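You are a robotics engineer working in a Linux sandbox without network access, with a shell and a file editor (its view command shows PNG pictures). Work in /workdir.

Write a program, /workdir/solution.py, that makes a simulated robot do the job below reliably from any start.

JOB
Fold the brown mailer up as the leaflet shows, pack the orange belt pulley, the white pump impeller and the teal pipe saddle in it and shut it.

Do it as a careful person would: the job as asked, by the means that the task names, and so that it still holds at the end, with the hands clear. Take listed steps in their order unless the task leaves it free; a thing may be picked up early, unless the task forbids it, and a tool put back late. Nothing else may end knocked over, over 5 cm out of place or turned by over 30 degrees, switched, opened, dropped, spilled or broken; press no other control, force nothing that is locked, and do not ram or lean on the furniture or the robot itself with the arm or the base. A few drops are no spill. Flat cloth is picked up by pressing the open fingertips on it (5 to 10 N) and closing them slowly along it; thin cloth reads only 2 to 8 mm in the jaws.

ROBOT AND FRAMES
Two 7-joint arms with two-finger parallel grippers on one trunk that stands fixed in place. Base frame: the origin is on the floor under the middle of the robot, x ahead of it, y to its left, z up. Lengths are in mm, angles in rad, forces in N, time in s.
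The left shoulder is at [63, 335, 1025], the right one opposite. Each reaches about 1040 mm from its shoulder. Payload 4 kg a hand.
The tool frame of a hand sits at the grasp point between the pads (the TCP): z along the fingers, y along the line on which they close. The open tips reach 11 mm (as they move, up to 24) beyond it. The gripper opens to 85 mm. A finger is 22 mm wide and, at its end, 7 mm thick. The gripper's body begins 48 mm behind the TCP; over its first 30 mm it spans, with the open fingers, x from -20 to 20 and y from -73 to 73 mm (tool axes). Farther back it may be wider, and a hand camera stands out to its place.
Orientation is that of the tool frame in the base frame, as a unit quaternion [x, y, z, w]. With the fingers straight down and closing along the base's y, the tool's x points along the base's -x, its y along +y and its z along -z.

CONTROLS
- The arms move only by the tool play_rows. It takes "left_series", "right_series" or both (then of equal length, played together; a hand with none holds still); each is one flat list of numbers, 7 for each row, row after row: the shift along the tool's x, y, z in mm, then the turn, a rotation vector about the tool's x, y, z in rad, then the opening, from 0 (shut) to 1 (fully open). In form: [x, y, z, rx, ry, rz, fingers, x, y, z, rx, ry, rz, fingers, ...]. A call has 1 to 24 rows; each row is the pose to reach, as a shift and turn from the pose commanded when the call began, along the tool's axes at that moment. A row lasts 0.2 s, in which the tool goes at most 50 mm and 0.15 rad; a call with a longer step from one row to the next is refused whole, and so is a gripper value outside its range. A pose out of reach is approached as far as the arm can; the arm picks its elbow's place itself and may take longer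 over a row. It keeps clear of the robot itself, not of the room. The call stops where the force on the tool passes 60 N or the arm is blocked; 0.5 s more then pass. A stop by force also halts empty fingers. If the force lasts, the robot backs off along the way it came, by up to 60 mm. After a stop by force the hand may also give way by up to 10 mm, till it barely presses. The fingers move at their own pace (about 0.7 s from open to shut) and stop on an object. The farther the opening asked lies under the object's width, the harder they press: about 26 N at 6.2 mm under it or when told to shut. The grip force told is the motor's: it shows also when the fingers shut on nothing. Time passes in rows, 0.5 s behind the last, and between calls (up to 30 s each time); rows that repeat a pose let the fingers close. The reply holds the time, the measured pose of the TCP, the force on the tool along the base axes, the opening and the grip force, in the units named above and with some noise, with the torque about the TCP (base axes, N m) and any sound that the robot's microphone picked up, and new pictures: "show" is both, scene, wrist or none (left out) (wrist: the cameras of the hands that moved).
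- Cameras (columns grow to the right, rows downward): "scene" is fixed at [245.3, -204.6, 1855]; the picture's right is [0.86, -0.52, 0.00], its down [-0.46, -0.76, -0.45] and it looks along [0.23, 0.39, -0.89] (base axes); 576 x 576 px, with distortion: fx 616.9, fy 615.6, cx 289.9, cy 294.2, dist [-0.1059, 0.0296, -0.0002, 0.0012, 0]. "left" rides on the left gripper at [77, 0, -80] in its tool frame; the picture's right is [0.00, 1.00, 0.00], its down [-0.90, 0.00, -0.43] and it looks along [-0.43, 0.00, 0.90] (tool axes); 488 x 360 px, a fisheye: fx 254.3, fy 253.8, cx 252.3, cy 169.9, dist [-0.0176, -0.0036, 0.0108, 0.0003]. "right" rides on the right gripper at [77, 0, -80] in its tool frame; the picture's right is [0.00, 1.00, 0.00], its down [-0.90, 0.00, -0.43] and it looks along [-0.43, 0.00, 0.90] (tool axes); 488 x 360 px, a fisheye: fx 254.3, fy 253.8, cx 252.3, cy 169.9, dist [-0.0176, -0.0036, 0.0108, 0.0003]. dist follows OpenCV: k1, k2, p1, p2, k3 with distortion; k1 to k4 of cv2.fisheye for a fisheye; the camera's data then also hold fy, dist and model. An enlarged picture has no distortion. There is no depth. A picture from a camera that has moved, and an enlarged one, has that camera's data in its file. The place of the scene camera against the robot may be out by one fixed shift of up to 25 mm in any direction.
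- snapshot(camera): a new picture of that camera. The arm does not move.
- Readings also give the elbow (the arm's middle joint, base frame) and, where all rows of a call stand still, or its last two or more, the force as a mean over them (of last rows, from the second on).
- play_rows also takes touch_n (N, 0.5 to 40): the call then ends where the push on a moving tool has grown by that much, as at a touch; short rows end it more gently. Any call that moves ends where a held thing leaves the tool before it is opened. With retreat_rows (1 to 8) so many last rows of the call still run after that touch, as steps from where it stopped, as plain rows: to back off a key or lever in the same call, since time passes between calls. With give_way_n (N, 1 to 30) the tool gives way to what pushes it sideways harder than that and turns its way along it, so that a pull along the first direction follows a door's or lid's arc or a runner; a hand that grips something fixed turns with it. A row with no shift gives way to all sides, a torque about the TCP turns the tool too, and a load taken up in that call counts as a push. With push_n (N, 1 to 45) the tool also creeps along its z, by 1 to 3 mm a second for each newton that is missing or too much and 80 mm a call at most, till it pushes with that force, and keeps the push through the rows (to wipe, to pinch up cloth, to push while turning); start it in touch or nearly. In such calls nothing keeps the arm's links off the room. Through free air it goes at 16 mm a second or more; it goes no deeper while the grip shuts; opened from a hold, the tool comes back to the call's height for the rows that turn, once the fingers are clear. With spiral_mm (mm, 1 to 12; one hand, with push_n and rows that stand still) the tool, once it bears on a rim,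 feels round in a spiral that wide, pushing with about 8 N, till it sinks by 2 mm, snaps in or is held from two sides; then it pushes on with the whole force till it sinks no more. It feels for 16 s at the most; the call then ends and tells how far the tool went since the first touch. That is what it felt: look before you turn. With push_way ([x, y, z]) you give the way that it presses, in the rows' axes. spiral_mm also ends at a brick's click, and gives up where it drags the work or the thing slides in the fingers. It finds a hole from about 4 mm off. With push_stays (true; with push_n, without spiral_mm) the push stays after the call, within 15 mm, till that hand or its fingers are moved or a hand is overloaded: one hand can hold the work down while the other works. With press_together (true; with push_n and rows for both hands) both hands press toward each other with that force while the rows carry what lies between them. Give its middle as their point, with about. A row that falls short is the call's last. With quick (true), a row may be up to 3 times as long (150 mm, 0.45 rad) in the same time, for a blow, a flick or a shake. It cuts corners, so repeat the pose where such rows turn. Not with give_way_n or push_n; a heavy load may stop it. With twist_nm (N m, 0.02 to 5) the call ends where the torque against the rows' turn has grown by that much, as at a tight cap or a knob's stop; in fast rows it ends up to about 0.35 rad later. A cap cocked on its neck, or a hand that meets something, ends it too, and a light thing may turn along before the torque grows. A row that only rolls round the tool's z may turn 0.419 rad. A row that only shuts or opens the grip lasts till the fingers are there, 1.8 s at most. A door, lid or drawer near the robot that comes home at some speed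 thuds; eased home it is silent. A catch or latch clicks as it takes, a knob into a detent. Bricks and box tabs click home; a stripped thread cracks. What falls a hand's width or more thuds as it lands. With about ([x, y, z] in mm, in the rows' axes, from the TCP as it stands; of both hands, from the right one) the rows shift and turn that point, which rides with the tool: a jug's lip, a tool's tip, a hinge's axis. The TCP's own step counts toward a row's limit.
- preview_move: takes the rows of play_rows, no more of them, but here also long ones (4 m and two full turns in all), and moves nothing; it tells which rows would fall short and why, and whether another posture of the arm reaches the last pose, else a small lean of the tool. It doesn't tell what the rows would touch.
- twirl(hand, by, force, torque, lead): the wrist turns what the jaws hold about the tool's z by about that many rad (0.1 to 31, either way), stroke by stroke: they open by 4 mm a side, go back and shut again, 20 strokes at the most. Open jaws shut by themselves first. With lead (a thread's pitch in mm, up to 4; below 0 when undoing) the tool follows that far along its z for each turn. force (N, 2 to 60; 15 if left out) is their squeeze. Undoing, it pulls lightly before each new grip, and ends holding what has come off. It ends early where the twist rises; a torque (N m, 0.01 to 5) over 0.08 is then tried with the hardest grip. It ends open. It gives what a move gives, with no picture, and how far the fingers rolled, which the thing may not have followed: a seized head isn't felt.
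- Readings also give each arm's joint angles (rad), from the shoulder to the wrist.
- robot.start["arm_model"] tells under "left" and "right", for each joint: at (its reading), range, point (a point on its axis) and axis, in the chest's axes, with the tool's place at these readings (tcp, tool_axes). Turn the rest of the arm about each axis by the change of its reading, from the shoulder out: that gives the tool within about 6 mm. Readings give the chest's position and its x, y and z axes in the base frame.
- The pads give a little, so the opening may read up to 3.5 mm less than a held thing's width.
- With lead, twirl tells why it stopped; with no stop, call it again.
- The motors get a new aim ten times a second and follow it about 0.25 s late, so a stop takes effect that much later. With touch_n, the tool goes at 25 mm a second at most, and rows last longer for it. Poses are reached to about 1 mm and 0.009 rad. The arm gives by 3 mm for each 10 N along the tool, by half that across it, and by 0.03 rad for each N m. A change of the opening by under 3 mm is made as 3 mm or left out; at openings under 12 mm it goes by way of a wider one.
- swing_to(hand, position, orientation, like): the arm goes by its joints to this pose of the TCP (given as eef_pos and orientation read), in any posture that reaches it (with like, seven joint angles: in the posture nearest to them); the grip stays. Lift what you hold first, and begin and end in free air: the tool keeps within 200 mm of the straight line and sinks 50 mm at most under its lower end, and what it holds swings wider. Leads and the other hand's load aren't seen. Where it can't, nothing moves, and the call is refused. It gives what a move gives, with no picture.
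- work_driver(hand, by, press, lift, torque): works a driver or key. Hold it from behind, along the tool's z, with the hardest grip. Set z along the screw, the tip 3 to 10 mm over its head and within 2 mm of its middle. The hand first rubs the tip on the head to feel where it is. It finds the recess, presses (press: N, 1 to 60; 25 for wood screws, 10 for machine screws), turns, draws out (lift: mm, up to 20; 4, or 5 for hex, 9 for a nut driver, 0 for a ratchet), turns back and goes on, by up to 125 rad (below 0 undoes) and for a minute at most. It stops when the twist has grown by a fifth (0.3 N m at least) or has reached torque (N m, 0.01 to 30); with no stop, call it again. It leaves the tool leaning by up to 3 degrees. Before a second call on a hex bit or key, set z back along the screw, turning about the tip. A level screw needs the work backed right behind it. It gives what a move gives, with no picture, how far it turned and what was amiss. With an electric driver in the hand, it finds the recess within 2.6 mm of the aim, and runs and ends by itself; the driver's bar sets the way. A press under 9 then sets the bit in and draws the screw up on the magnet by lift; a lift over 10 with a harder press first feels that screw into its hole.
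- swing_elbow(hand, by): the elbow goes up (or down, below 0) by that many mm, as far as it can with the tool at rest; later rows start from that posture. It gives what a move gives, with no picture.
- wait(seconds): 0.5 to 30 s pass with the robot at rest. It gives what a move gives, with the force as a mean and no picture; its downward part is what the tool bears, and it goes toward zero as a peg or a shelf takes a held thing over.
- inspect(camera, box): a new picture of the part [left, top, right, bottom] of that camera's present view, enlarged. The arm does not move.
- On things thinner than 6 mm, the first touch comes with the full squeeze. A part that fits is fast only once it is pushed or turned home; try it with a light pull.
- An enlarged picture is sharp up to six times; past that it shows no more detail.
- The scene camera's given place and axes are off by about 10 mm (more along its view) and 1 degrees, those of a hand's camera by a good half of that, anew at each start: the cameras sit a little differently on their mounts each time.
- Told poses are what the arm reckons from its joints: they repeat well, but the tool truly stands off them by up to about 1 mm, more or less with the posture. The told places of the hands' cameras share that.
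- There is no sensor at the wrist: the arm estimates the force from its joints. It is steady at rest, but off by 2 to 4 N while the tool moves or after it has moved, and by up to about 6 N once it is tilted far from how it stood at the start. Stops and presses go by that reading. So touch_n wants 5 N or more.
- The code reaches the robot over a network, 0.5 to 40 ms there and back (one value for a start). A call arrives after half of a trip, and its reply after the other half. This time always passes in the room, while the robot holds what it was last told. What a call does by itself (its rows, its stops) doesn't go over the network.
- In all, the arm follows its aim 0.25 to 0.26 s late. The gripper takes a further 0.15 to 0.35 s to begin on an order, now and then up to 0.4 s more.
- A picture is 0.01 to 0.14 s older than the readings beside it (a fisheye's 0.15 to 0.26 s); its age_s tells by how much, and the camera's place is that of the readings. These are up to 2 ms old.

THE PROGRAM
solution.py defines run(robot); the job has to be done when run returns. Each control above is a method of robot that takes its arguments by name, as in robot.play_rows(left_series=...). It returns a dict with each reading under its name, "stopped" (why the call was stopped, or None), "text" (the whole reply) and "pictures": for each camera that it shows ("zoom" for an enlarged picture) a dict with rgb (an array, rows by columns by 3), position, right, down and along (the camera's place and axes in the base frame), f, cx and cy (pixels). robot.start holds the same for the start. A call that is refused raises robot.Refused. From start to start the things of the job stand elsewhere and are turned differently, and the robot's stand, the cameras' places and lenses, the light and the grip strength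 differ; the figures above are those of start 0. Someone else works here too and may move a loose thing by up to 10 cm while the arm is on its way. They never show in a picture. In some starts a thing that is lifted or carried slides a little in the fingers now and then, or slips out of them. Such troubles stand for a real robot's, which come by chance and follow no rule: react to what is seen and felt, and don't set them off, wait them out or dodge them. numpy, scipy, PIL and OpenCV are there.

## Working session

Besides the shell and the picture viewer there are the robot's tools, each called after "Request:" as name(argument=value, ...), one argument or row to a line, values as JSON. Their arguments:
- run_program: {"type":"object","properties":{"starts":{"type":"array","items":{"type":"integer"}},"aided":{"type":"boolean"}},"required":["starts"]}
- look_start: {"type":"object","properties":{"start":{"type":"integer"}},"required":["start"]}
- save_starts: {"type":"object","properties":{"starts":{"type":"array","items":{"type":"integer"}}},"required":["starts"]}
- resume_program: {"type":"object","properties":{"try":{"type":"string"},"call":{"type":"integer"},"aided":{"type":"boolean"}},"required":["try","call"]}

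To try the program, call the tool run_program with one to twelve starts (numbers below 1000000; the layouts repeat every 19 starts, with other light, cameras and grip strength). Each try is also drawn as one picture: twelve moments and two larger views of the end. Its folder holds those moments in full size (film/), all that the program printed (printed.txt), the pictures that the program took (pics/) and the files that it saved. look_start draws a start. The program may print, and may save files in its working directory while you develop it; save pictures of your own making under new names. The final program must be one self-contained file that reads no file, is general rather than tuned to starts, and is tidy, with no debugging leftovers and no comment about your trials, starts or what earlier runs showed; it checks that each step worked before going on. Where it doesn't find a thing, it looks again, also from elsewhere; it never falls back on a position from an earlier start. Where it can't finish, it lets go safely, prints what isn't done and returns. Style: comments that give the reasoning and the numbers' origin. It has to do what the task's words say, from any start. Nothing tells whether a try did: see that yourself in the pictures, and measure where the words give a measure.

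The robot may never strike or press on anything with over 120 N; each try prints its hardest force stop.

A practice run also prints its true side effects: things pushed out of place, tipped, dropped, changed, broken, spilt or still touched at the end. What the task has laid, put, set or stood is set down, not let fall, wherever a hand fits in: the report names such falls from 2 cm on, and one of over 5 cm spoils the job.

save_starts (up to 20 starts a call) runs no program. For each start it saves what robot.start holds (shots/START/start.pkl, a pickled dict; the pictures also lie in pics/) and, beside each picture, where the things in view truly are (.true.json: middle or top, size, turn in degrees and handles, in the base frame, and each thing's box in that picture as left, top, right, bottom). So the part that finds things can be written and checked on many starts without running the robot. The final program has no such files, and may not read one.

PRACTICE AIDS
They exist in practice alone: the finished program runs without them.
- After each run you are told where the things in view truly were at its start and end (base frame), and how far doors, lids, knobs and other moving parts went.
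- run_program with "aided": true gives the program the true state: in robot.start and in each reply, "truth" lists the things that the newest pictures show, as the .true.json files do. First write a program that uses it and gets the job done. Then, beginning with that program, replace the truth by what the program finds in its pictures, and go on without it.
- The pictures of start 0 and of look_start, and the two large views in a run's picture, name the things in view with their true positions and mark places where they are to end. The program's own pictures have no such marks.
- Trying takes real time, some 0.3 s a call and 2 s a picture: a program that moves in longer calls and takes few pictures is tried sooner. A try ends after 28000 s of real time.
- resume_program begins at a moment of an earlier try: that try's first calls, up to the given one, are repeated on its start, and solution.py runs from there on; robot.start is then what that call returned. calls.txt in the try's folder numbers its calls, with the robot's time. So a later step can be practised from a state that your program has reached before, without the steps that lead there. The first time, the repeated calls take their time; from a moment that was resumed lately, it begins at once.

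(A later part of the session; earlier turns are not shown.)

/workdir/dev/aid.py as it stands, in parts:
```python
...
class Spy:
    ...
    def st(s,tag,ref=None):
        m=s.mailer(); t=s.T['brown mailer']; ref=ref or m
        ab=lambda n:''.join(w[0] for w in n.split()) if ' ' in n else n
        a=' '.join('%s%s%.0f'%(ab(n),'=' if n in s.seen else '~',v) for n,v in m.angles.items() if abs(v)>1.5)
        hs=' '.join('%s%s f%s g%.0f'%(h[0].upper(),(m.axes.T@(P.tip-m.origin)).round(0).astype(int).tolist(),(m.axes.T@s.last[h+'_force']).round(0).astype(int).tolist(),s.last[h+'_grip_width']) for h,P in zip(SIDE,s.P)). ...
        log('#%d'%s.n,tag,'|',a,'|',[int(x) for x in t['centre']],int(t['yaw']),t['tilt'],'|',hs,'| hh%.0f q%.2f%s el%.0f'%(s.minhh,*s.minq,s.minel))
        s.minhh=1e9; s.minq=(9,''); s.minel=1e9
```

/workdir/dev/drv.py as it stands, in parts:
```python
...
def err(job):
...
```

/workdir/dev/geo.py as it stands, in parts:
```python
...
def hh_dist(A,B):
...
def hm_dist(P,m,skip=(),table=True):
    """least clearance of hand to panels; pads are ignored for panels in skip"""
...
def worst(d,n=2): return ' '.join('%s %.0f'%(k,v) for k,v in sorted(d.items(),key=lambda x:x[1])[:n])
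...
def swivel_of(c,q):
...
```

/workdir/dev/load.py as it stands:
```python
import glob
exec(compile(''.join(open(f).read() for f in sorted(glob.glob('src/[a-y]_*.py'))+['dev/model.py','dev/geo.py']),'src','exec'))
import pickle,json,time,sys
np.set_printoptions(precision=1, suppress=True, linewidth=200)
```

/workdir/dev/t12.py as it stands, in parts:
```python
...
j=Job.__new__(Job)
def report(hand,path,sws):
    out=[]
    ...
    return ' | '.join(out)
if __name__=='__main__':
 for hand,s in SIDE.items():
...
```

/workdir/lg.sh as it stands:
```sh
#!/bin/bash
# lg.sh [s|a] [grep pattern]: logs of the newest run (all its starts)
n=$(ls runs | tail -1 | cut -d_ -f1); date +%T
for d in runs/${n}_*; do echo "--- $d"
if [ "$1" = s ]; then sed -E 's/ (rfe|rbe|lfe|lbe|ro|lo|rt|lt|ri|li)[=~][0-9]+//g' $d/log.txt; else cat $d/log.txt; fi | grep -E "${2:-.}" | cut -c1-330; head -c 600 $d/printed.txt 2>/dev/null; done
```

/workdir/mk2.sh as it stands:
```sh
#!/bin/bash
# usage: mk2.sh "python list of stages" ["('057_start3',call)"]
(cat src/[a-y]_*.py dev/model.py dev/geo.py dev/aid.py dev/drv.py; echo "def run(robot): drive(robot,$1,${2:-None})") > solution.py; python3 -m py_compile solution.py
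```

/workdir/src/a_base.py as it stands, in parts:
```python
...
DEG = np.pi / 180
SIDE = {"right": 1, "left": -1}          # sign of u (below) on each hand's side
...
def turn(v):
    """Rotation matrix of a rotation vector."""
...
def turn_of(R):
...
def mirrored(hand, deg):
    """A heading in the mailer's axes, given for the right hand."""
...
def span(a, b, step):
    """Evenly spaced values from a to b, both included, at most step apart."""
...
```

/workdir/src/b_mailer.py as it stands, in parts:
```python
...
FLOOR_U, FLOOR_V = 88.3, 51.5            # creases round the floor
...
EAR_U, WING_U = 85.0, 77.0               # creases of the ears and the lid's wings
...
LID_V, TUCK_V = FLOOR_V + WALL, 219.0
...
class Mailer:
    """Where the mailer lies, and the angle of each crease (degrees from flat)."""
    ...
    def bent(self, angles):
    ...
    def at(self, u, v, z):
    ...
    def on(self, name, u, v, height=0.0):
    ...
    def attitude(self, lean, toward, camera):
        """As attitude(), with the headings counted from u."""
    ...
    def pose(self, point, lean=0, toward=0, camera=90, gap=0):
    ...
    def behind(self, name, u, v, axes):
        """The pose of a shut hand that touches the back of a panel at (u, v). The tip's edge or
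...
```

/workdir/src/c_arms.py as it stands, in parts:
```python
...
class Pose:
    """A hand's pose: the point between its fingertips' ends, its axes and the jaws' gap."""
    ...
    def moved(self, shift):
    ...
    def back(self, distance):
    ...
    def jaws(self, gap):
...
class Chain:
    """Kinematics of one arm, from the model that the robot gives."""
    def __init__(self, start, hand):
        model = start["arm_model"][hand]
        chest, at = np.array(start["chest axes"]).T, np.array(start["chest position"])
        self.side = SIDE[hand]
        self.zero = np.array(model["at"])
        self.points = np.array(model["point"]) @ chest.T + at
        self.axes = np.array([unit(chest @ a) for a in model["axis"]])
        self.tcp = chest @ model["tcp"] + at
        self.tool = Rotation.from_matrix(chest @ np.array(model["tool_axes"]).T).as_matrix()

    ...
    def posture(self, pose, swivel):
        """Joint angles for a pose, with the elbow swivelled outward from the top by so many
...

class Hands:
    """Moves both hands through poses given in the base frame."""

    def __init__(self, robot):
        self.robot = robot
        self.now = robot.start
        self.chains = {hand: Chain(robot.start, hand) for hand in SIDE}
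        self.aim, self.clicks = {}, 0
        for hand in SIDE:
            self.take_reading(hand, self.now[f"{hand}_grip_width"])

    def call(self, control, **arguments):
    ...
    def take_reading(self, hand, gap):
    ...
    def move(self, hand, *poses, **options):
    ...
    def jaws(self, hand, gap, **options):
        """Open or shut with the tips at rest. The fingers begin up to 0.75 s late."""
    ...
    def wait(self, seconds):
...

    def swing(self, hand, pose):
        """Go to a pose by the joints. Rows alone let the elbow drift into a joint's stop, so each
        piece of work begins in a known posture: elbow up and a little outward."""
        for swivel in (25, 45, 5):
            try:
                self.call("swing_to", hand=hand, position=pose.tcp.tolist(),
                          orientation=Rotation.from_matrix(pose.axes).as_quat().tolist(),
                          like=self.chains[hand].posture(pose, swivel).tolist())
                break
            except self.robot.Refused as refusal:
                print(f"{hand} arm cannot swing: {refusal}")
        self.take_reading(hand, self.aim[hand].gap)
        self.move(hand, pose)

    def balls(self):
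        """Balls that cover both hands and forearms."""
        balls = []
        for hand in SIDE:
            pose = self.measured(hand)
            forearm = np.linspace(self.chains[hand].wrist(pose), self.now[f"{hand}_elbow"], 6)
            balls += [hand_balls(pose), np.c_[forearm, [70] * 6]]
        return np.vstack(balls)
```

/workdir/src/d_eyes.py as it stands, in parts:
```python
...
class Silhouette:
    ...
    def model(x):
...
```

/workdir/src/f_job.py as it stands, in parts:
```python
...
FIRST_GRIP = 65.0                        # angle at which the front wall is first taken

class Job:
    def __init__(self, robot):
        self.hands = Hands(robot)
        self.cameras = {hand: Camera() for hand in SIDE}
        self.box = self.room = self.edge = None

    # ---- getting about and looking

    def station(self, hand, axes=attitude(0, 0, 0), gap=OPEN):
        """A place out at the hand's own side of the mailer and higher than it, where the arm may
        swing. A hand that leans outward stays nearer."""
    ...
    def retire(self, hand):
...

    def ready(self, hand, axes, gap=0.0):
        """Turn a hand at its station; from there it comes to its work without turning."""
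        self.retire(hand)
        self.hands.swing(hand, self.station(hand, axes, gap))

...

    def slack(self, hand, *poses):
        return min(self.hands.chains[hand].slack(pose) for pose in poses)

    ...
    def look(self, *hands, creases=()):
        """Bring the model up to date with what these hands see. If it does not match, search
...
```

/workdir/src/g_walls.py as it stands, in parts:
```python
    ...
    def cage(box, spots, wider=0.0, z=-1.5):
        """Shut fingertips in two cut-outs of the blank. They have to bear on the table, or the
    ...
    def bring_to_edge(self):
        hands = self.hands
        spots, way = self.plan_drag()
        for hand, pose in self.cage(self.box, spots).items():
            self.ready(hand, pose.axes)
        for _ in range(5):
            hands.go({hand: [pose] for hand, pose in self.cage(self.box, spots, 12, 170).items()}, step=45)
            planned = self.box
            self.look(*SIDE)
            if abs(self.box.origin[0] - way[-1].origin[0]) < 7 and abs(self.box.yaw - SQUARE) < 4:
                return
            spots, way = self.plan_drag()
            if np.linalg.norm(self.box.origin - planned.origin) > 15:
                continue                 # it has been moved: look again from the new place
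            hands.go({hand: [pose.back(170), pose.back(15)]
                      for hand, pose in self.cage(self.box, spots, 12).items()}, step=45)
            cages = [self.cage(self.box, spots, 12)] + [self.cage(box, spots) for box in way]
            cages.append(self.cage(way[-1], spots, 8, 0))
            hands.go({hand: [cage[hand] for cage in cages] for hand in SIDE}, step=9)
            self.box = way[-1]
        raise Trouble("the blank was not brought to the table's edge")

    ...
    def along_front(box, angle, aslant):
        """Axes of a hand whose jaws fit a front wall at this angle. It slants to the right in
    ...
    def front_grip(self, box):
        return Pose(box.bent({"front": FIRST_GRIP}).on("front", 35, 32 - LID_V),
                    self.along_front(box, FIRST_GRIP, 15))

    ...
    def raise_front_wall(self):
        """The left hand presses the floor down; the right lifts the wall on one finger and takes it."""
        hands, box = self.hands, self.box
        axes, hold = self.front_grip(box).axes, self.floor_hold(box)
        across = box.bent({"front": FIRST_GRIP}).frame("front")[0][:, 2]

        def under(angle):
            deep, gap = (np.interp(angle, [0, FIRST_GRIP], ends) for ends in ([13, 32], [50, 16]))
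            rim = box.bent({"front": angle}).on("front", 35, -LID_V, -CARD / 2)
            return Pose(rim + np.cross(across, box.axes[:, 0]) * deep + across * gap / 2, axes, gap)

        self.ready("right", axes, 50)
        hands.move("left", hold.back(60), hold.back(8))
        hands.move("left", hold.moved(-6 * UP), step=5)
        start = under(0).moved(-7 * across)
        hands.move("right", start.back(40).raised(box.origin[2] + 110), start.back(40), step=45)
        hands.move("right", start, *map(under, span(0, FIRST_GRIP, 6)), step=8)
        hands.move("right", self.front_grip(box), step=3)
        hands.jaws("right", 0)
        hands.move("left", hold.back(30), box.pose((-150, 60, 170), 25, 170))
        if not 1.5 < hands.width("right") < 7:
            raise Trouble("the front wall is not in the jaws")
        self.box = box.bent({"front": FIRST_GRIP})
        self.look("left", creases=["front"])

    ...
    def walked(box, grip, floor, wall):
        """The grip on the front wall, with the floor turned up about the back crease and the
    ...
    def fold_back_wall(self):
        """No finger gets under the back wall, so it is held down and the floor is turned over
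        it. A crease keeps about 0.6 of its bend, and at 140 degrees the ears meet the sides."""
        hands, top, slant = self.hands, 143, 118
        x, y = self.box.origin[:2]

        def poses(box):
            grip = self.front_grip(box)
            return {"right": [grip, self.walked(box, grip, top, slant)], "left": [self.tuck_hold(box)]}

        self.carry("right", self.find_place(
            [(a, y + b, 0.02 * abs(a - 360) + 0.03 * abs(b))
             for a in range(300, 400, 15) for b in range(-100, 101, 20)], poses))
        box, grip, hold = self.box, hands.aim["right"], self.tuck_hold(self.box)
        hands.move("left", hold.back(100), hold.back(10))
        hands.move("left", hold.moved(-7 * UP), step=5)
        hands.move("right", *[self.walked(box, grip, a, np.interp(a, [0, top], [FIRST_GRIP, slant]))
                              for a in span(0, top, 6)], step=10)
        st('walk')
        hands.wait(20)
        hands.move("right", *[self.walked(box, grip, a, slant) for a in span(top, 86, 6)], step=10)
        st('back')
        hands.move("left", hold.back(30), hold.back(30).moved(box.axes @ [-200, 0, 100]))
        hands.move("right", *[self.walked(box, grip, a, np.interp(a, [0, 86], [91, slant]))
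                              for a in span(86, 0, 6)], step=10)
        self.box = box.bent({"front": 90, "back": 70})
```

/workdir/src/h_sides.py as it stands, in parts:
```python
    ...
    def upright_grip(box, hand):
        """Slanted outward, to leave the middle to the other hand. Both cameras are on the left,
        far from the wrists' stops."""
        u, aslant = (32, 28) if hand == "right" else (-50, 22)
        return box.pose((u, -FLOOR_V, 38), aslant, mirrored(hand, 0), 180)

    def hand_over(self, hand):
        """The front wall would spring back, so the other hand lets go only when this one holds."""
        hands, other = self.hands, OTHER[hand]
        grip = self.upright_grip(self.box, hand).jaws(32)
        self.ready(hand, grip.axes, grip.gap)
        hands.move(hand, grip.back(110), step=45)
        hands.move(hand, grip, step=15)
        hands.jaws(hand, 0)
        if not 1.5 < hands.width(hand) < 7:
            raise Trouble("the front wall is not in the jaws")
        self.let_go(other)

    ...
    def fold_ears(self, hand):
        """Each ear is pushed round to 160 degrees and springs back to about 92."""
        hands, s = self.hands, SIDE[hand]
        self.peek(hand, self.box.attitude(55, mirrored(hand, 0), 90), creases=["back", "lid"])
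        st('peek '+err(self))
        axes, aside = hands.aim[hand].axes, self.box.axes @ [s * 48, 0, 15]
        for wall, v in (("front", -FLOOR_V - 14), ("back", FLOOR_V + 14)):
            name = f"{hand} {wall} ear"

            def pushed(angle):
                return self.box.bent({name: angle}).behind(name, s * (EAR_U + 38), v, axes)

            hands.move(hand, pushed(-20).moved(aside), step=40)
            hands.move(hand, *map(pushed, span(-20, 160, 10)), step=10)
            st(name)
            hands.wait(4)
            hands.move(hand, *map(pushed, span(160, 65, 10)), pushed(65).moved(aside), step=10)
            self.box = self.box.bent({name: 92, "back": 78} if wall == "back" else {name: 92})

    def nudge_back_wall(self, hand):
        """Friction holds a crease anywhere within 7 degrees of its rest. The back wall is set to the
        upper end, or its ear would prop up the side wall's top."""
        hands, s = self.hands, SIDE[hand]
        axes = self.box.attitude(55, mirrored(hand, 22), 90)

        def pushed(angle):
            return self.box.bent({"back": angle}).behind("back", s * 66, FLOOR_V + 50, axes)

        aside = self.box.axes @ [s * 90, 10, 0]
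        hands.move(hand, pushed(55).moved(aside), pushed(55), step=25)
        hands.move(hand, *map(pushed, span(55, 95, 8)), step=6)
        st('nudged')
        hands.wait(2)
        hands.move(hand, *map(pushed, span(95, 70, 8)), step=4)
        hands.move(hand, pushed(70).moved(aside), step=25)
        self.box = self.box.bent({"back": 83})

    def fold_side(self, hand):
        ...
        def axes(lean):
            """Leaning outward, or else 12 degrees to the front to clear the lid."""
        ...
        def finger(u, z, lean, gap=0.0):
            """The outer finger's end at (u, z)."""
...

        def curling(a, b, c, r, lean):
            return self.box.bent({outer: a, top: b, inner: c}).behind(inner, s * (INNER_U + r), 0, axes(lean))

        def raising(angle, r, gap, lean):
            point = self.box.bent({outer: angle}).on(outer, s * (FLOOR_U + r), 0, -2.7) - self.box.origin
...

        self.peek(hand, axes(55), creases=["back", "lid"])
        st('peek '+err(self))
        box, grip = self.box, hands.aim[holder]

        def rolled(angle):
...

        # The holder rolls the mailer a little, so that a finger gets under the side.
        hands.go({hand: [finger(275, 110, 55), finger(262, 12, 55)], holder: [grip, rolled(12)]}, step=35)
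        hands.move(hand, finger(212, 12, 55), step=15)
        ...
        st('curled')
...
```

```bash
cd /workdir && cat > dev/t13.py <<'E'
s_=open('dev/t12.py').read(); exec(s_[:s_.index("if __name__")])
hand,s='left',-1
for x,yaw,fw in ((450,-90,12),(480,-90,12),(450,-78,12),(450,-102,12),(420,-90,12),(450,-90,18)):
  for y in (120,200,300):
    b=j.box=Mailer([x,y,740],yaw)
    ax=lambda lean:turn(b.axes[:,0]*np.interp(lean,[0,55],[fw,0])*DEG)@b.attitude(lean,mirrored(hand,0),-90)
    path=[Pose(b.at(s*p[0],*p[1:]),ax(l)) for l,p in ((55,(230,0,260)),(55,(176,10,168)),(55,(262,0,12)),(55,(200,0,56)),(55,(47,0,109)),(15,(45,0,40)),(55,(47,0,109)),(55,(180,0,125)),(55,(112,0,58)),(50,(69,0,76)),(0,(62,0,40)),(0,(84,0,24)),(0,(84,0,130)))]; path.append(j.station(hand,ax(0),0))
    print(x,yaw,fw,y,report(hand,path,(10,-5,-20,-35)))
E
python3 dev/t13.py
```

```text
450 -90 12 120 10: -0.17(q7) sw-12..18 el1254 | -5: -0.00(q7) sw-18..1 el1260 | -20: 0.20(q6) sw-26..-15 el1240 | -35: 0.03(q6) sw-43..-30 el1202
450 -90 12 200 10: 0.03(q7) sw-8..16 el1232 | -5: 0.20(q7) sw-13..0 el1237 | -20: 0.09(q6) sw-22..-15 el1221 | -35: -0.06(q6) sw-38..-31 el1188
450 -90 12 300 10: 0.12(q6) sw-7..13 el1188 | -5: 0.03(q6) sw-15..-1 el1191 | -20: -0.07(q6) sw-23..-13 el1179 | -35: -0.19(q6) sw-36..-31 el1155
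480 -90 12 120 10: -0.15(q7) sw-12..17 el1245 | -5: 0.02(q7) sw-18..1 el1250 | -20: 0.19(q6) sw-28..-15 el1232 | -35: 0.02(q6) sw-44..-31 el1196
480 -90 12 200 10: 0.03(q7) sw-8..15 el1221 | -5: 0.21(q6) sw-14..0 el1225 | -20: 0.08(q6) sw-23..-15 el1210 | -35: -0.07(q6) sw-40..-31 el1180
480 -90 12 300 10: 0.09(q6) sw-7..12 el1173 | -5: 0.01(q6) sw-15..-1 el1175 | -20: -0.09(q6) sw-25..-16 el1165 | -35: -0.20(q6) sw-37..-31 el1143
450 -78 12 120 10: -0.33(q7) sw-18..25 el1276 | -5: -0.24(q7) sw-21..3 el1286 | -20: -0.04(q7) sw-30..-15 el1257 | -35: 0.12(q6) sw-47..-32 el1212
450 -78 12 200 10: -0.18(q7) sw-12..19 el1263 | -5: -0.03(q7) sw-17..1 el1269 | -20: 0.17(q7) sw-24..-14 el1247 | -35: 0.04(q6) sw-41..-32 el1207
450 -78 12 300 10: 0.07(q7) sw-11..15 el1230 | -5: 0.20(q6) sw-17..0 el1235 | -20: 0.07(q6) sw-25..-14 el1219 | -35: -0.07(q6) sw-37..-31 el1187
450 -102 12 120 10: 0.05(q7) sw-8..15 el1217 | -5: 0.20(q6) sw-14..0 el1221 | -20: 0.07(q6) sw-23..-15 el1206 | -35: -0.08(q6) sw-40..-28 el1177
450 -102 12 200 10: 0.14(q6) sw-6..13 el1188 | -5: 0.06(q6) sw-11..-1 el1191 | -20: -0.05(q6) sw-20..-15 el1180 | -35: -0.17(q6) sw-36..-30 el1155
450 -102 12 300 10: -0.12(q6) sw-5..11 el1127 | -5: -0.18(q6) sw-13..-2 el1130 | -20: -0.25(q6) sw-22..-14 el1122 | -35: -0.33(q6) sw-36..-32 el1106
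420 -90 12 120 10: -0.18(q7) sw-12..19 el1262 | -5: -0.03(q7) sw-17..1 el1268 | -20: 0.17(q7) sw-25..-7 el1247 | -35: 0.04(q6) sw-42..-24 el1207
420 -90 12 200 10: 0.01(q7) sw-7..16 el1242 | -5: 0.18(q7) sw-12..0 el1247 | -20: 0.11(q6) sw-22..-13 el1229 | -35: -0.04(q6) sw-38..-26 el1194
420 -90 12 300 10: 0.14(q6) sw-7..13 el1201 | -5: 0.05(q6) sw-14..0 el1204 | -20: -0.05(q6) sw-21..-10 el1192 | -35: -0.17(q6) sw-36..-29 el1165
450 -90 18 120 10: 0.04(q7) sw-18..18 el1254 | -5: 0.18(q7) sw-22..0 el1260 | -20: 0.20(q6) sw-25..-9 el1240 | -35: 0.03(q6) sw-40..-20 el1202
450 -90 18 200 10: 0.24(q7) sw-16..15 el1232 | -5: 0.23(q6) sw-21..0 el1237 | -20: 0.09(q6) sw-22..-11 el1221 | -35: -0.06(q6) sw-37..-24 el1188
450 -90 18 300 10: 0.12(q6) sw-7..12 el1188 | -5: 0.03(q6) sw-14..7 el1191 | -20: -0.07(q6) sw-24..-8 el1179 | -35: -0.19(q6) sw-36..-26 el1155
```

```bash
cd /workdir && python3 - <<'E'
def sub(f,a,b,n=1):
    s=open(f).read(); assert a in s,(f,a); open(f,'w').write(s.replace(a,b,n))
f='src/c_arms.py'
sub(f,'''        self.zero = np.array(model["at"])
''','''        self.zero, self.stops = np.array(model["at"]), np.array(model["range"])[:, 1]
''')
sub(f,'''

class Hands:''','''
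    def margin(self, joints, poses):
        """How near the joints come to their stops (rad) if the hand goes on through these poses
        by the least joint motion, as it does in rows. A low elbow counts as a stop, too."""
        least, poses = np.inf, list(poses)
        for _ in range(600):
            R, t, points, axes = np.eye(3), np.zeros(3), [], []
            for point, axis, angle in zip(self.points, self.axes, joints - self.zero):
                points.append(R @ point + t)
                axes.append(R @ axis)
                R = R @ turn(axis * angle)
                t = points[-1] - R @ point
            least = min(least, *np.delete(self.stops - np.abs(joints), 3), (points[3][2] - 900) / 200)
            tcp = R @ self.tcp + t
            error = np.r_[(poses[0].tcp - tcp) / 300, turn_of(poses[0].axes @ (R @ self.tool).T)]
            if np.linalg.norm(error) < 0.03:
                poses.pop(0)
            if not poses or least < -0.3:
                break
            slopes = np.hstack([np.cross(axes, tcp - points) / 300, axes]).T
            joints = joints + slopes.T @ np.linalg.solve(slopes @ slopes.T + 1e-4 * np.eye(6),
                                                         error * min(1, 0.07 / np.linalg.norm(error)))
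        return least

    def postures(self, poses):
        """Postures for the first pose, those first that suit the way through the others."""
        ranked = []
        for swivel in (25, 45, 10, 65, -5, 85, -20, -35):
            joints = self.posture(poses[0], swivel)
            ranked.append((self.margin(joints, poses), joints))
            if ranked[-1][0] > 0.45:
                break
        return [joints for _, joints in sorted(ranked, key=lambda pair: -pair[0])]


class Hands:''')
s=open(f).read(); i=s.index('    def swing(self'); j=s.index('    def balls(self')
s=s[:i]+'''    def swing(self, hand, pose, *later):
        """Go to a pose by the joints. Rows alone let a joint drift into its stop, so each piece
        of work begins in a posture that suits its later poses."""
        for joints in self.chains[hand].postures([pose, *later])[:3]:
            try:
                self.call("swing_to", hand=hand, position=pose.tcp.tolist(), like=joints.tolist(),
                          orientation=Rotation.from_matrix(pose.axes).as_quat().tolist())
                break
            except self.robot.Refused as refusal:
                print(f"{hand} arm cannot swing: {refusal}")
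        self.take_reading(hand, self.aim[hand].gap)
        self.move(hand, pose)

'''+s[j:]
open(f,'w').write(s)
f='src/f_job.py'
s=open(f).read(); i=s.index('    def ready(self'); j=s.index('    def slack(self')
s=s[:i]+'''    def ready(self, hand, *poses):
        """Turn a hand at its station for work that runs through these poses, and back."""
        self.retire(hand)
        start, end = (self.station(hand, pose.axes, pose.gap) for pose in (poses[0], poses[-1]))
        self.hands.swing(hand, start, *poses, end)

    def peek(self, hand, camera, poses, creases=()):
        """Get ready for work at the hand's own side, and stop on the way in for a look."""
        view = self.box.pose((0, 10, 45), 42, mirrored(hand, 0), camera).back(235)
        self.ready(hand, view, *poses)
        self.hands.move(hand, view, step=45)
        self.look(hand, creases=creases)

'''+s[j:]
open(f,'w').write(s)
f='src/g_walls.py'
sub(f,'''        for hand, pose in self.cage(self.box, spots).items():
            self.ready(hand, pose.axes)
''','''        for hand in SIDE:
            self.ready(hand, *[self.cage(box, spots)[hand] for box in way[::5]])
''')
sub(f,'''self.ready("right", axes, 50)''','''grip = self.front_grip(box)
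        self.ready("right", under(0), self.walked(box, grip, *WALK), self.walked(box, grip, 0, 90))''')
sub(f,'''on("front", 35, 32 - LID_V),
                    self.along_front(box, FIRST_GRIP, 15))''','''on("front", 38, 32 - LID_V),
                    self.along_front(box, FIRST_GRIP, 19))''')
sub(f,'''.on("front", 35, -LID_V''','''.on("front", 38, -LID_V''')
sub(f,'''hands, top, slant = self.hands, 143, 118''','''hands, (top, slant) = self.hands, WALK''')
sub('src/f_job.py','''

class Job''','''WALK = 146.0, 120.0                      # the floor's and the front wall's angle as the back crease is set


class Job''')
f='src/h_sides.py'
sub(f,'''(32, 28) if hand == "right" else (-50, 22)
        return box.pose((u, -FLOOR_V, 38)''','''(32, 28) if hand == "right" else (-49, 27)
        return box.pose((u, -FLOOR_V, 41)''')
sub(f,'self.ready(hand, grip.axes, grip.gap)','self.ready(hand, grip)')
s=open(f).read(); i=s.index('        self.peek(hand, self.box.attitude(55'); j=s.index('            hands.move(hand, pushed(-20)')
s=s[:i]+'''        walls = {f"{hand} front ear": -FLOOR_V - 14, f"{hand} back ear": FLOOR_V + 14}

        def pushing(name, angle):
            return self.box.bent({name: angle}).behind(
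                name, s * (EAR_U + 38), walls[name], self.box.attitude(55, mirrored(hand, 0), 90))

        self.peek(hand, 90, [pushing(name, a) for name in walls for a in (-20, 160, 65)], ["back", "lid"])
        st('peek '+err(self))
        aside = self.box.axes @ [s * 48, 0, 15]
        for name in walls:
            hands.move(hand, pushing(name, -20).moved(aside), step=40)
            hands.move(hand, *[pushing(name, a) for a in span(-20, 160, 10)], step=10)
            st(name)
            hands.wait(4)
            hands.move(hand, *[pushing(name, a) for a in span(160, 65, 10)], pushing(name, 65).moved(aside), step=10)
            self.box = self.box.bent({name: 91})

'''+s[s.index('    def nudge_back_wall'):]
open(f,'w').write(s)
sub(f,'''        self.peek(hand, axes(55), creases=["back", "lid"])
''','''        self.peek(hand, -90, [finger(262, 12, 55), finger(47, 109, 55), finger(45, 40, 15), finger(47, 109, 55),
                              finger(150, 50, 55), finger(70, 76, 50), finger(62, 40, 0), finger(84, 24, 0)],
                  ["back", "lid"])
''')
sub(f,'finger(275, 110, 55), finger(262, 12, 55)]','finger(262, 90, 45), finger(262, 12, 55)]')
sub('dev/aid.py','''hh%.0f q%.2f%s el%.0f'%(s.minhh,*s.minq,s.minel))''','''hh%.0f q%.2f%s el%.0f sw%d,%d'%(s.minhh,*s.minq,s.minel,*[swivel_of(Chain(s.start,h),s.last[h+'_joint angles']) for h in SIDE]))''')
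E
cat > dev/t14.py <<'E'
exec(open('dev/load.py').read())
b=Mailer([445,160,740],-90,{'front':90,'back':70,'left front ear':91,'left back ear':91})
R=b.pose((34,-51.5,42),19,0,180); L=Job.upright_grip(b,'left').jaws(32)
print([round(hh_dist(R,L.back(k))) for k in (110,70,30,0)],round(hh_dist(R.jaws(30),L.jaws(0))),[worst(hm_dist(L.back(k),b,('front',))) for k in (0,20,40)])
E
python3 dev/t14.py
./mk2.sh "[('fold_side','right'),('hand_over','right'),('fold_side','left')]" "('061_start29',137)"
```

```text
[71, 64, 52, 30] 31 ['left front ear 3 front 17', 'left front ear 8 front 26', 'left front ear 10 front 42']
```

Request:
resume_program(
  try="061_start29",
  call=137,
  aided=true,
)

```text
start 29: the program ran to its end; ended at 400 s after 22 calls; force stops 0; side effects: parcel front is still touched; picture: runs/062_start29/film.png
truly, at the start (base frame, mm): brown mailer middle [385.0, 143.0, 741.0], turned -36.0 degrees; orange belt pulley middle [521.0, -115.0, 752.0], turned -172.0 degrees; brown mailer inside top [388.0, 147.0, 743.0], turned -36.0 degrees; white pump impeller middle [530.0, -185.0, 752.0], turned -172.0 degrees; teal pipe saddle middle [539.0, -254.0, 752.0], turned -172.0 degrees; brown mailer lid middle [486.0, 280.0, 741.0], turned to -0.0 degrees (shut 90.0, open 0.0); brown mailer back wall middle [436.0, 212.0, 741.0], turned to -0.0 degrees (shut 90.0, open 0.0); brown mailer right lid wing middle [568.0, 218.0, 741.0], turned to 0.0 degrees (shut 90.0, open 0.0); brown mailer right back ear middle [522.0, 147.0, 741.0], turned to 0.0 degrees (shut 90.0, open 0.0); brown mailer tuck flap middle [534.0, 344.0, 741.0], turned to -0.0 degrees (shut 90.0, open 0.0); brown mailer left lid wing middle [404.0,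 340.0, 741.0], turned to 0.0 degrees (shut 90.0, open 0.0); brown mailer left back ear middle [349.0, 275.0, 741.0], turned to 0.0 degrees (shut 90.0, open 0.0); brown mailer right outer wall middle [484.0, 70.0, 741.0], turned to -0.0 degrees (shut 90.0, open 0.0); brown mailer right wall top middle [514.0, 48.0, 741.0], turned to -0.0 degrees (shut 90.0, open 0.0); brown mailer left outer wall middle [287.0, 216.0, 741.0], turned to -0.0 degrees (shut 90.0, open 0.0); grey order tray middle [530.0, -185.0, 744.0], turned -172.0 degrees
truly, at the end (base frame, mm): brown mailer middle [446.0, 221.0, 742.0], turned -90.0 degrees; orange belt pulley middle [521.0, -115.0, 752.0], turned -172.0 degrees; brown mailer inside top [450.0, 221.0, 743.0], turned -90.0 degrees; white pump impeller middle [530.0, -185.0, 752.0], turned -172.0 degrees; teal pipe saddle middle [539.0, -254.0, 752.0], turned -172.0 degrees; brown mailer left front ear middle [417.0, 306.0, 774.0], turned to 90.8 degrees (shut 90.0, open 0.0); brown mailer front wall middle [394.0, 221.0, 775.0], turned to 89.5 degrees (shut 90.0, open 0.0); brown mailer right inner wall middle [445.0, 119.0, 814.0], turned to 66.6 degrees (shut 90.0, open 0.0); brown mailer left back ear middle [483.0, 306.0, 778.0], turned to 91.2 degrees (shut 90.0, open 0.0); brown mailer right lid wing middle [523.0, 119.0, 856.0], turned to 0.4 degrees (shut 90.0, open 0.0); brown mailer left outer wall middle [446.0, 344.0, 742.0], turned to 0.3 degrees (shut 90.0, open 0.0); brown mailer right wall top middle [445.0, 89.0, 797.0], turned to 39.6 degrees (shut 90.0, open 0.0); brown mailer right front ear middle [416.0, 136.0, 774.0], turned to 88.9 degrees (shut 90.0, open 0.0); brown mailer right back ear middle [482.0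, 136.0, 778.0], turned to 89.1 degrees (shut 90.0, open 0.0); brown mailer lid middle [524.0, 221.0, 856.0], turned to 0.0 degrees (shut 90.0, open 0.0); brown mailer back wall middle [505.0, 221.0, 775.0], turned to 76.9 degrees (shut 90.0, open 0.0)
truly, parts that move: brown mailer lid turns from 90 (shut) to 0 (open) degrees: -0 at the start, -0.1 to 0.2 on the way, 0 at the end; brown mailer back wall turns from 90 (shut) to 0 (open) degrees: -0 at the start, -0 to 91.2 on the way, 76.9 at the end; brown mailer right lid wing turns from 90 (shut) to 0 (open) degrees: 0 at the start, 0 to 0.4 on the way, 0.4 at the end; brown mailer right back ear turns from 90 (shut) to 0 (open) degrees: 0 at the start, 0 to 158 on the way, 89.1 at the end; brown mailer tuck flap turns from 90 (shut) to 0 (open) degrees: -0 at the start, -0 to -0 on the way, -0 at the end; brown mailer left lid wing turns from 90 (shut) to 0 (open) degrees: 0 at the start, 0 to 0.3 on the way, 0.2 at the end; brown mailer left back ear turns from 90 (shut) to 0 (open) degrees: 0 at the start, 0 to 157.9 on the way, 91.2 at the end; brown mailer right outer wall turns from 90 (shut) to 0 (open) degrees: -0 at the start, -0 to 90.3 on the way, 52.7 at the end
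```

```bash
cd /workdir && ./lg.sh a
```

```text
05:06:07
--- runs/062_start29
#143 peek err [-0.8, -0.0, -0.0] 0.0 {'right front ear': 3} | front=89 back=78 rfe=89 rbe~92 lfe=91 lbe=91 | [446, 221, 742] -90 0 | R[158,11,221] f[-2,1,1] g0 L[-51,-52,37] f[-1,-2,2] g3 | hh207 q0.34l4 el1171 sw56,21
#148 curled | front=90 back=77 rfe=89 rbe=89 ro=88 rt=72 ri=67 lfe=91 lbe=91 | [446, 221, 741] -90 0 | R[45,3,42] f[-3,1,4] g0 L[-51,-51,37] f[0,0,3] g3 | hh72 q0.34l4 el1069 sw23,21
#150 away | front=90 back~77 rfe=89 rbe=86 ro=48 rt=39 ri=37 lfe=91 lbe=91 | [446, 222, 742] -90 0 | R[177,0,83] f[-2,3,0] g64 L[-50,-51,37] f[0,-1,6] g3 | hh72 q0.34l4 el1155 sw61,21
#152 l0 | front=90 back=76 rfe=90 rbe=93 ro=90 rt=66 ri=59 lfe=91 lbe=91 | [446, 222, 741] -90 0 | R[62,0,41] f[-2,1,2] g56 L[-50,-51,37] f[0,0,3] g3 | hh55 q0.34l4 el1278 sw17,21
#154 shut | front=90 back=77 rfe=90 rbe=90 ro=90 rt=60 ri=120 lfe=91 lbe=91 | [446, 222, 741] -90 0 | R[85,0,24] f[-2,0,4] g9 L[-50,-51,37] f[1,-1,3] g3 | hh73 q0.34l4 el1284 sw16,21
#158 pressed | front=90 back~77 rfe=89 rbe=97 ro=53 rt=42 ri=74 lfe=91 lbe=91 | [446, 221, 741] -90 0 | R[79,-5,75] f[-2,-1,17] g0 L[-51,-52,37] f[0,0,1] g3 | hh61 q0.34l4 el1284 sw17,21
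#159 FAILED | front=90 back~77 rfe=89 rbe=89 ro~53 rt=40 ri=67 lfe=91 lbe=91 | [446, 221, 742] -90 0 | R[84,-5,132] f[-1,2,1] g0 L[-51,-52,37] f[0,0,3] g3 | hh71 q0.34l4 el1329 sw17,21
Trouble("the right side wall's tab did not click") drive:1275 fold_side:1121
```

```bash
cd /workdir; for r in 020 027 028 029 030 031 032 033 038 039; do echo "- $r"; grep -hE "back1[3-9]|front1[3-9]| rel \| front=[0-9]+ back.[0-9]+( lid.[0-9]+)?( [rl]be.-[0-9]+)* \||nudge|down \| front=7| w \|" runs/${r}_*/log.txt | cut -c1-200 | head -9; done
```

```text
- 020
#35 down | front=76 back=68 | [358, 156, 741] -91 0 | R[29,-61,41] f[2,-1,11] g3 L[-254,240,124] f[1,0,0] g0 | hh367 q0.59 el1285
#40 down | front=75 back=66 | [360, 156, 741] -91 0 | R[30,-62,44] f[2,-2,16] g3 L[-254,239,124] f[1,2,-2] g0 | hh367 q0.59 el1285
#45 down | front=75 back=66 | [359, 157, 742] -91 0 | R[30,-62,44] f[3,-2,13] g3 L[-253,240,124] f[0,1,0] g0 | hh367 q0.59 el1285
#50 down | front=76 back=66 | [359, 156, 742] -91 0 | R[29,-62,44] f[5,-2,15] g3 L[-254,240,124] f[1,2,-1] g0 | hh367 q0.59 el1285
#55 down | front=79 back=65 | [357, 157, 744] -91 3 | R[30,-61,44] f[2,-2,17] g3 L[-253,242,124] f[1,2,-2] g0 | hh369 q0.59 el1285
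- 027
- 028
#47 back130 | front~46 back=128 | [439, 157, 742] -92 0 | R[38,32,39] f[1,0,2] g0 L[-192,2,3] f[1,-2,14] g62 | hh187 q0.48l4 el1118
#48 back145 | front~46 back=136 | [434, 157, 742] -93 0 | R[39,23,36] f[0,2,2] g0 L[-192,4,2] f[1,-2,14] g62 | hh184 q0.48l4 el1124
#49 back163 | front~46 back=140 rbe=-6 lbe=-6 | [427, 156, 741] -95 0 | R[39,18,34] f[-2,5,10] g0 L[-194,4,2] f[1,-3,14] g62 | hh181 q0.48l4 el1128
#57 front130 | front=106 back=82 | [447, 156, 742] -91 0 | R[-22,-45,43] f[0,-4,-3] g0 L[-192,0,3] f[1,-1,12] g62 | hh102 q0.47l4 el1312
#58 front145 | front=122 back=82 | [452, 156, 741] -89 0 | R[-23,-33,38] f[-3,-3,1] g0 L[-193,2,3] f[1,-1,12] g62 | hh89 q0.47l4 el1307
#59 front160 | front=137 back=82 rfe=-2 lfe=-2 | [452, 156, 741] -89 0 | R[-23,-25,32] f[-4,-4,3] g0 L[-193,2,3] f[1,0,12] g62 | hh83 q0.47l4 el1301
#62 rel | front=78 back=82 | [452, 156, 742] -89 0 | R[-5,-143,98] f[-3,1,-5] g0 L[-193,2,3] f[1,-1,12] g62 | hh83 q0.47l4 el1300
- 029
- 030
- 031
#90 nudged | front=92 back=93 lid=4 rfe=85 rbe~87 lfe=86 lbe=87 | [447, 159, 743] -91 2 | R[52,39,206] f[1,0,0] g0 L[-42,-52,39] f[1,1,1] g3 | hh105 q0.33l4 el1274
#91 unnudged | front=90 back=79 rfe=85 rbe=87 lfe=86 lbe=87 | [447, 159, 741] -91 0 | R[53,100,261] f[1,-2,0] g0 L[-42,-52,39] f[1,1,1] g3 | hh164 q0.33l4 el1334
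- 032
- 033
#98 down | front=78 back=79 rfe=85 rbe=87 ro=76 rt=-21 ri=-63 lfe=91 lbe=94 | [447, 161, 741] -90 0 | R[155,-5,21] f[1,-2,-1] g0 L[-81,5,15] f[-3,1,25] g4 | hh183 q0.32l4 el1177
- 038
- 039
#62 front130 | front=126 back=95 lid=8 rbe~-36 lbe=-36 | [441, 157, 742] -91 0 | R[-42,-22,51] f[-1,-3,-2] g0 L[-190,4,2] f[1,-3,21] g80 | hh78 q0.48l4 el1309
#63 front145 | front=137 back=95 lid=8 rfe=-2 rbe~-36 lfe=-3 lbe=-36 | [444, 157, 741] -91 0 | R[-42,-11,45] f[-1,-5,1] g0 L[-189,2,2] f[3,-2,21] g80 | hh66 q0.47l4 el1304
#64 front142 | front=136 back=95 lid=8 rfe=-3 rbe~-36 lfe=-3 lbe=-36 | [444, 157, 741] -91 0 | R[-41,-11,46] f[-4,-2,1] g0 L[-189,1,2] f[3,-3,21] g80 | hh66 q0.47l4 el1304
#67 rel | front=81 back=95 lid=8 rbe~-36 lbe=-36 | [444, 157, 742] -91 0 | R[-13,-127,106] f[-2,0,-2] g0 L[-189,1,2] f[2,-3,21] g80 | hh66 q0.47l4 el1304
```

```bash
cd /workdir && ls src dev && wc -l src/*.py
```

```text
dev:
aid.py
cam.py
drv.py
e1.py
e10.py
e11.py
e12.py
e13.py
e14.py
e15.py
e16.py
e17.py
e18.py
e19.py
e2.py
e20.py
e21.py
e22.py
e23.py
e24.py
e3.py
e4.py
e5.py
e6.py
e7.py
e8.py
e9.py
geo.py
kin.py
lib0.py
load.py
model.py
oldhands.py
p0.py
pk.py
s1.py
t1.py
t10.py
t11.py
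t12.py
t13.py
t14.py
t2.py
t3.py
t4.py
t5.py
t6.py
t7.py
t8.py
t9.py
x0.py

src:
a_base.py
b_mailer.py
c_arms.py
d_eyes.py
f_job.py
g_walls.py
h_sides.py
   42 src/a_base.py
  114 src/b_mailer.py
  255 src/c_arms.py
  283 src/d_eyes.py
  132 src/f_job.py
  151 src/g_walls.py
  144 src/h_sides.py
 1121 total
```

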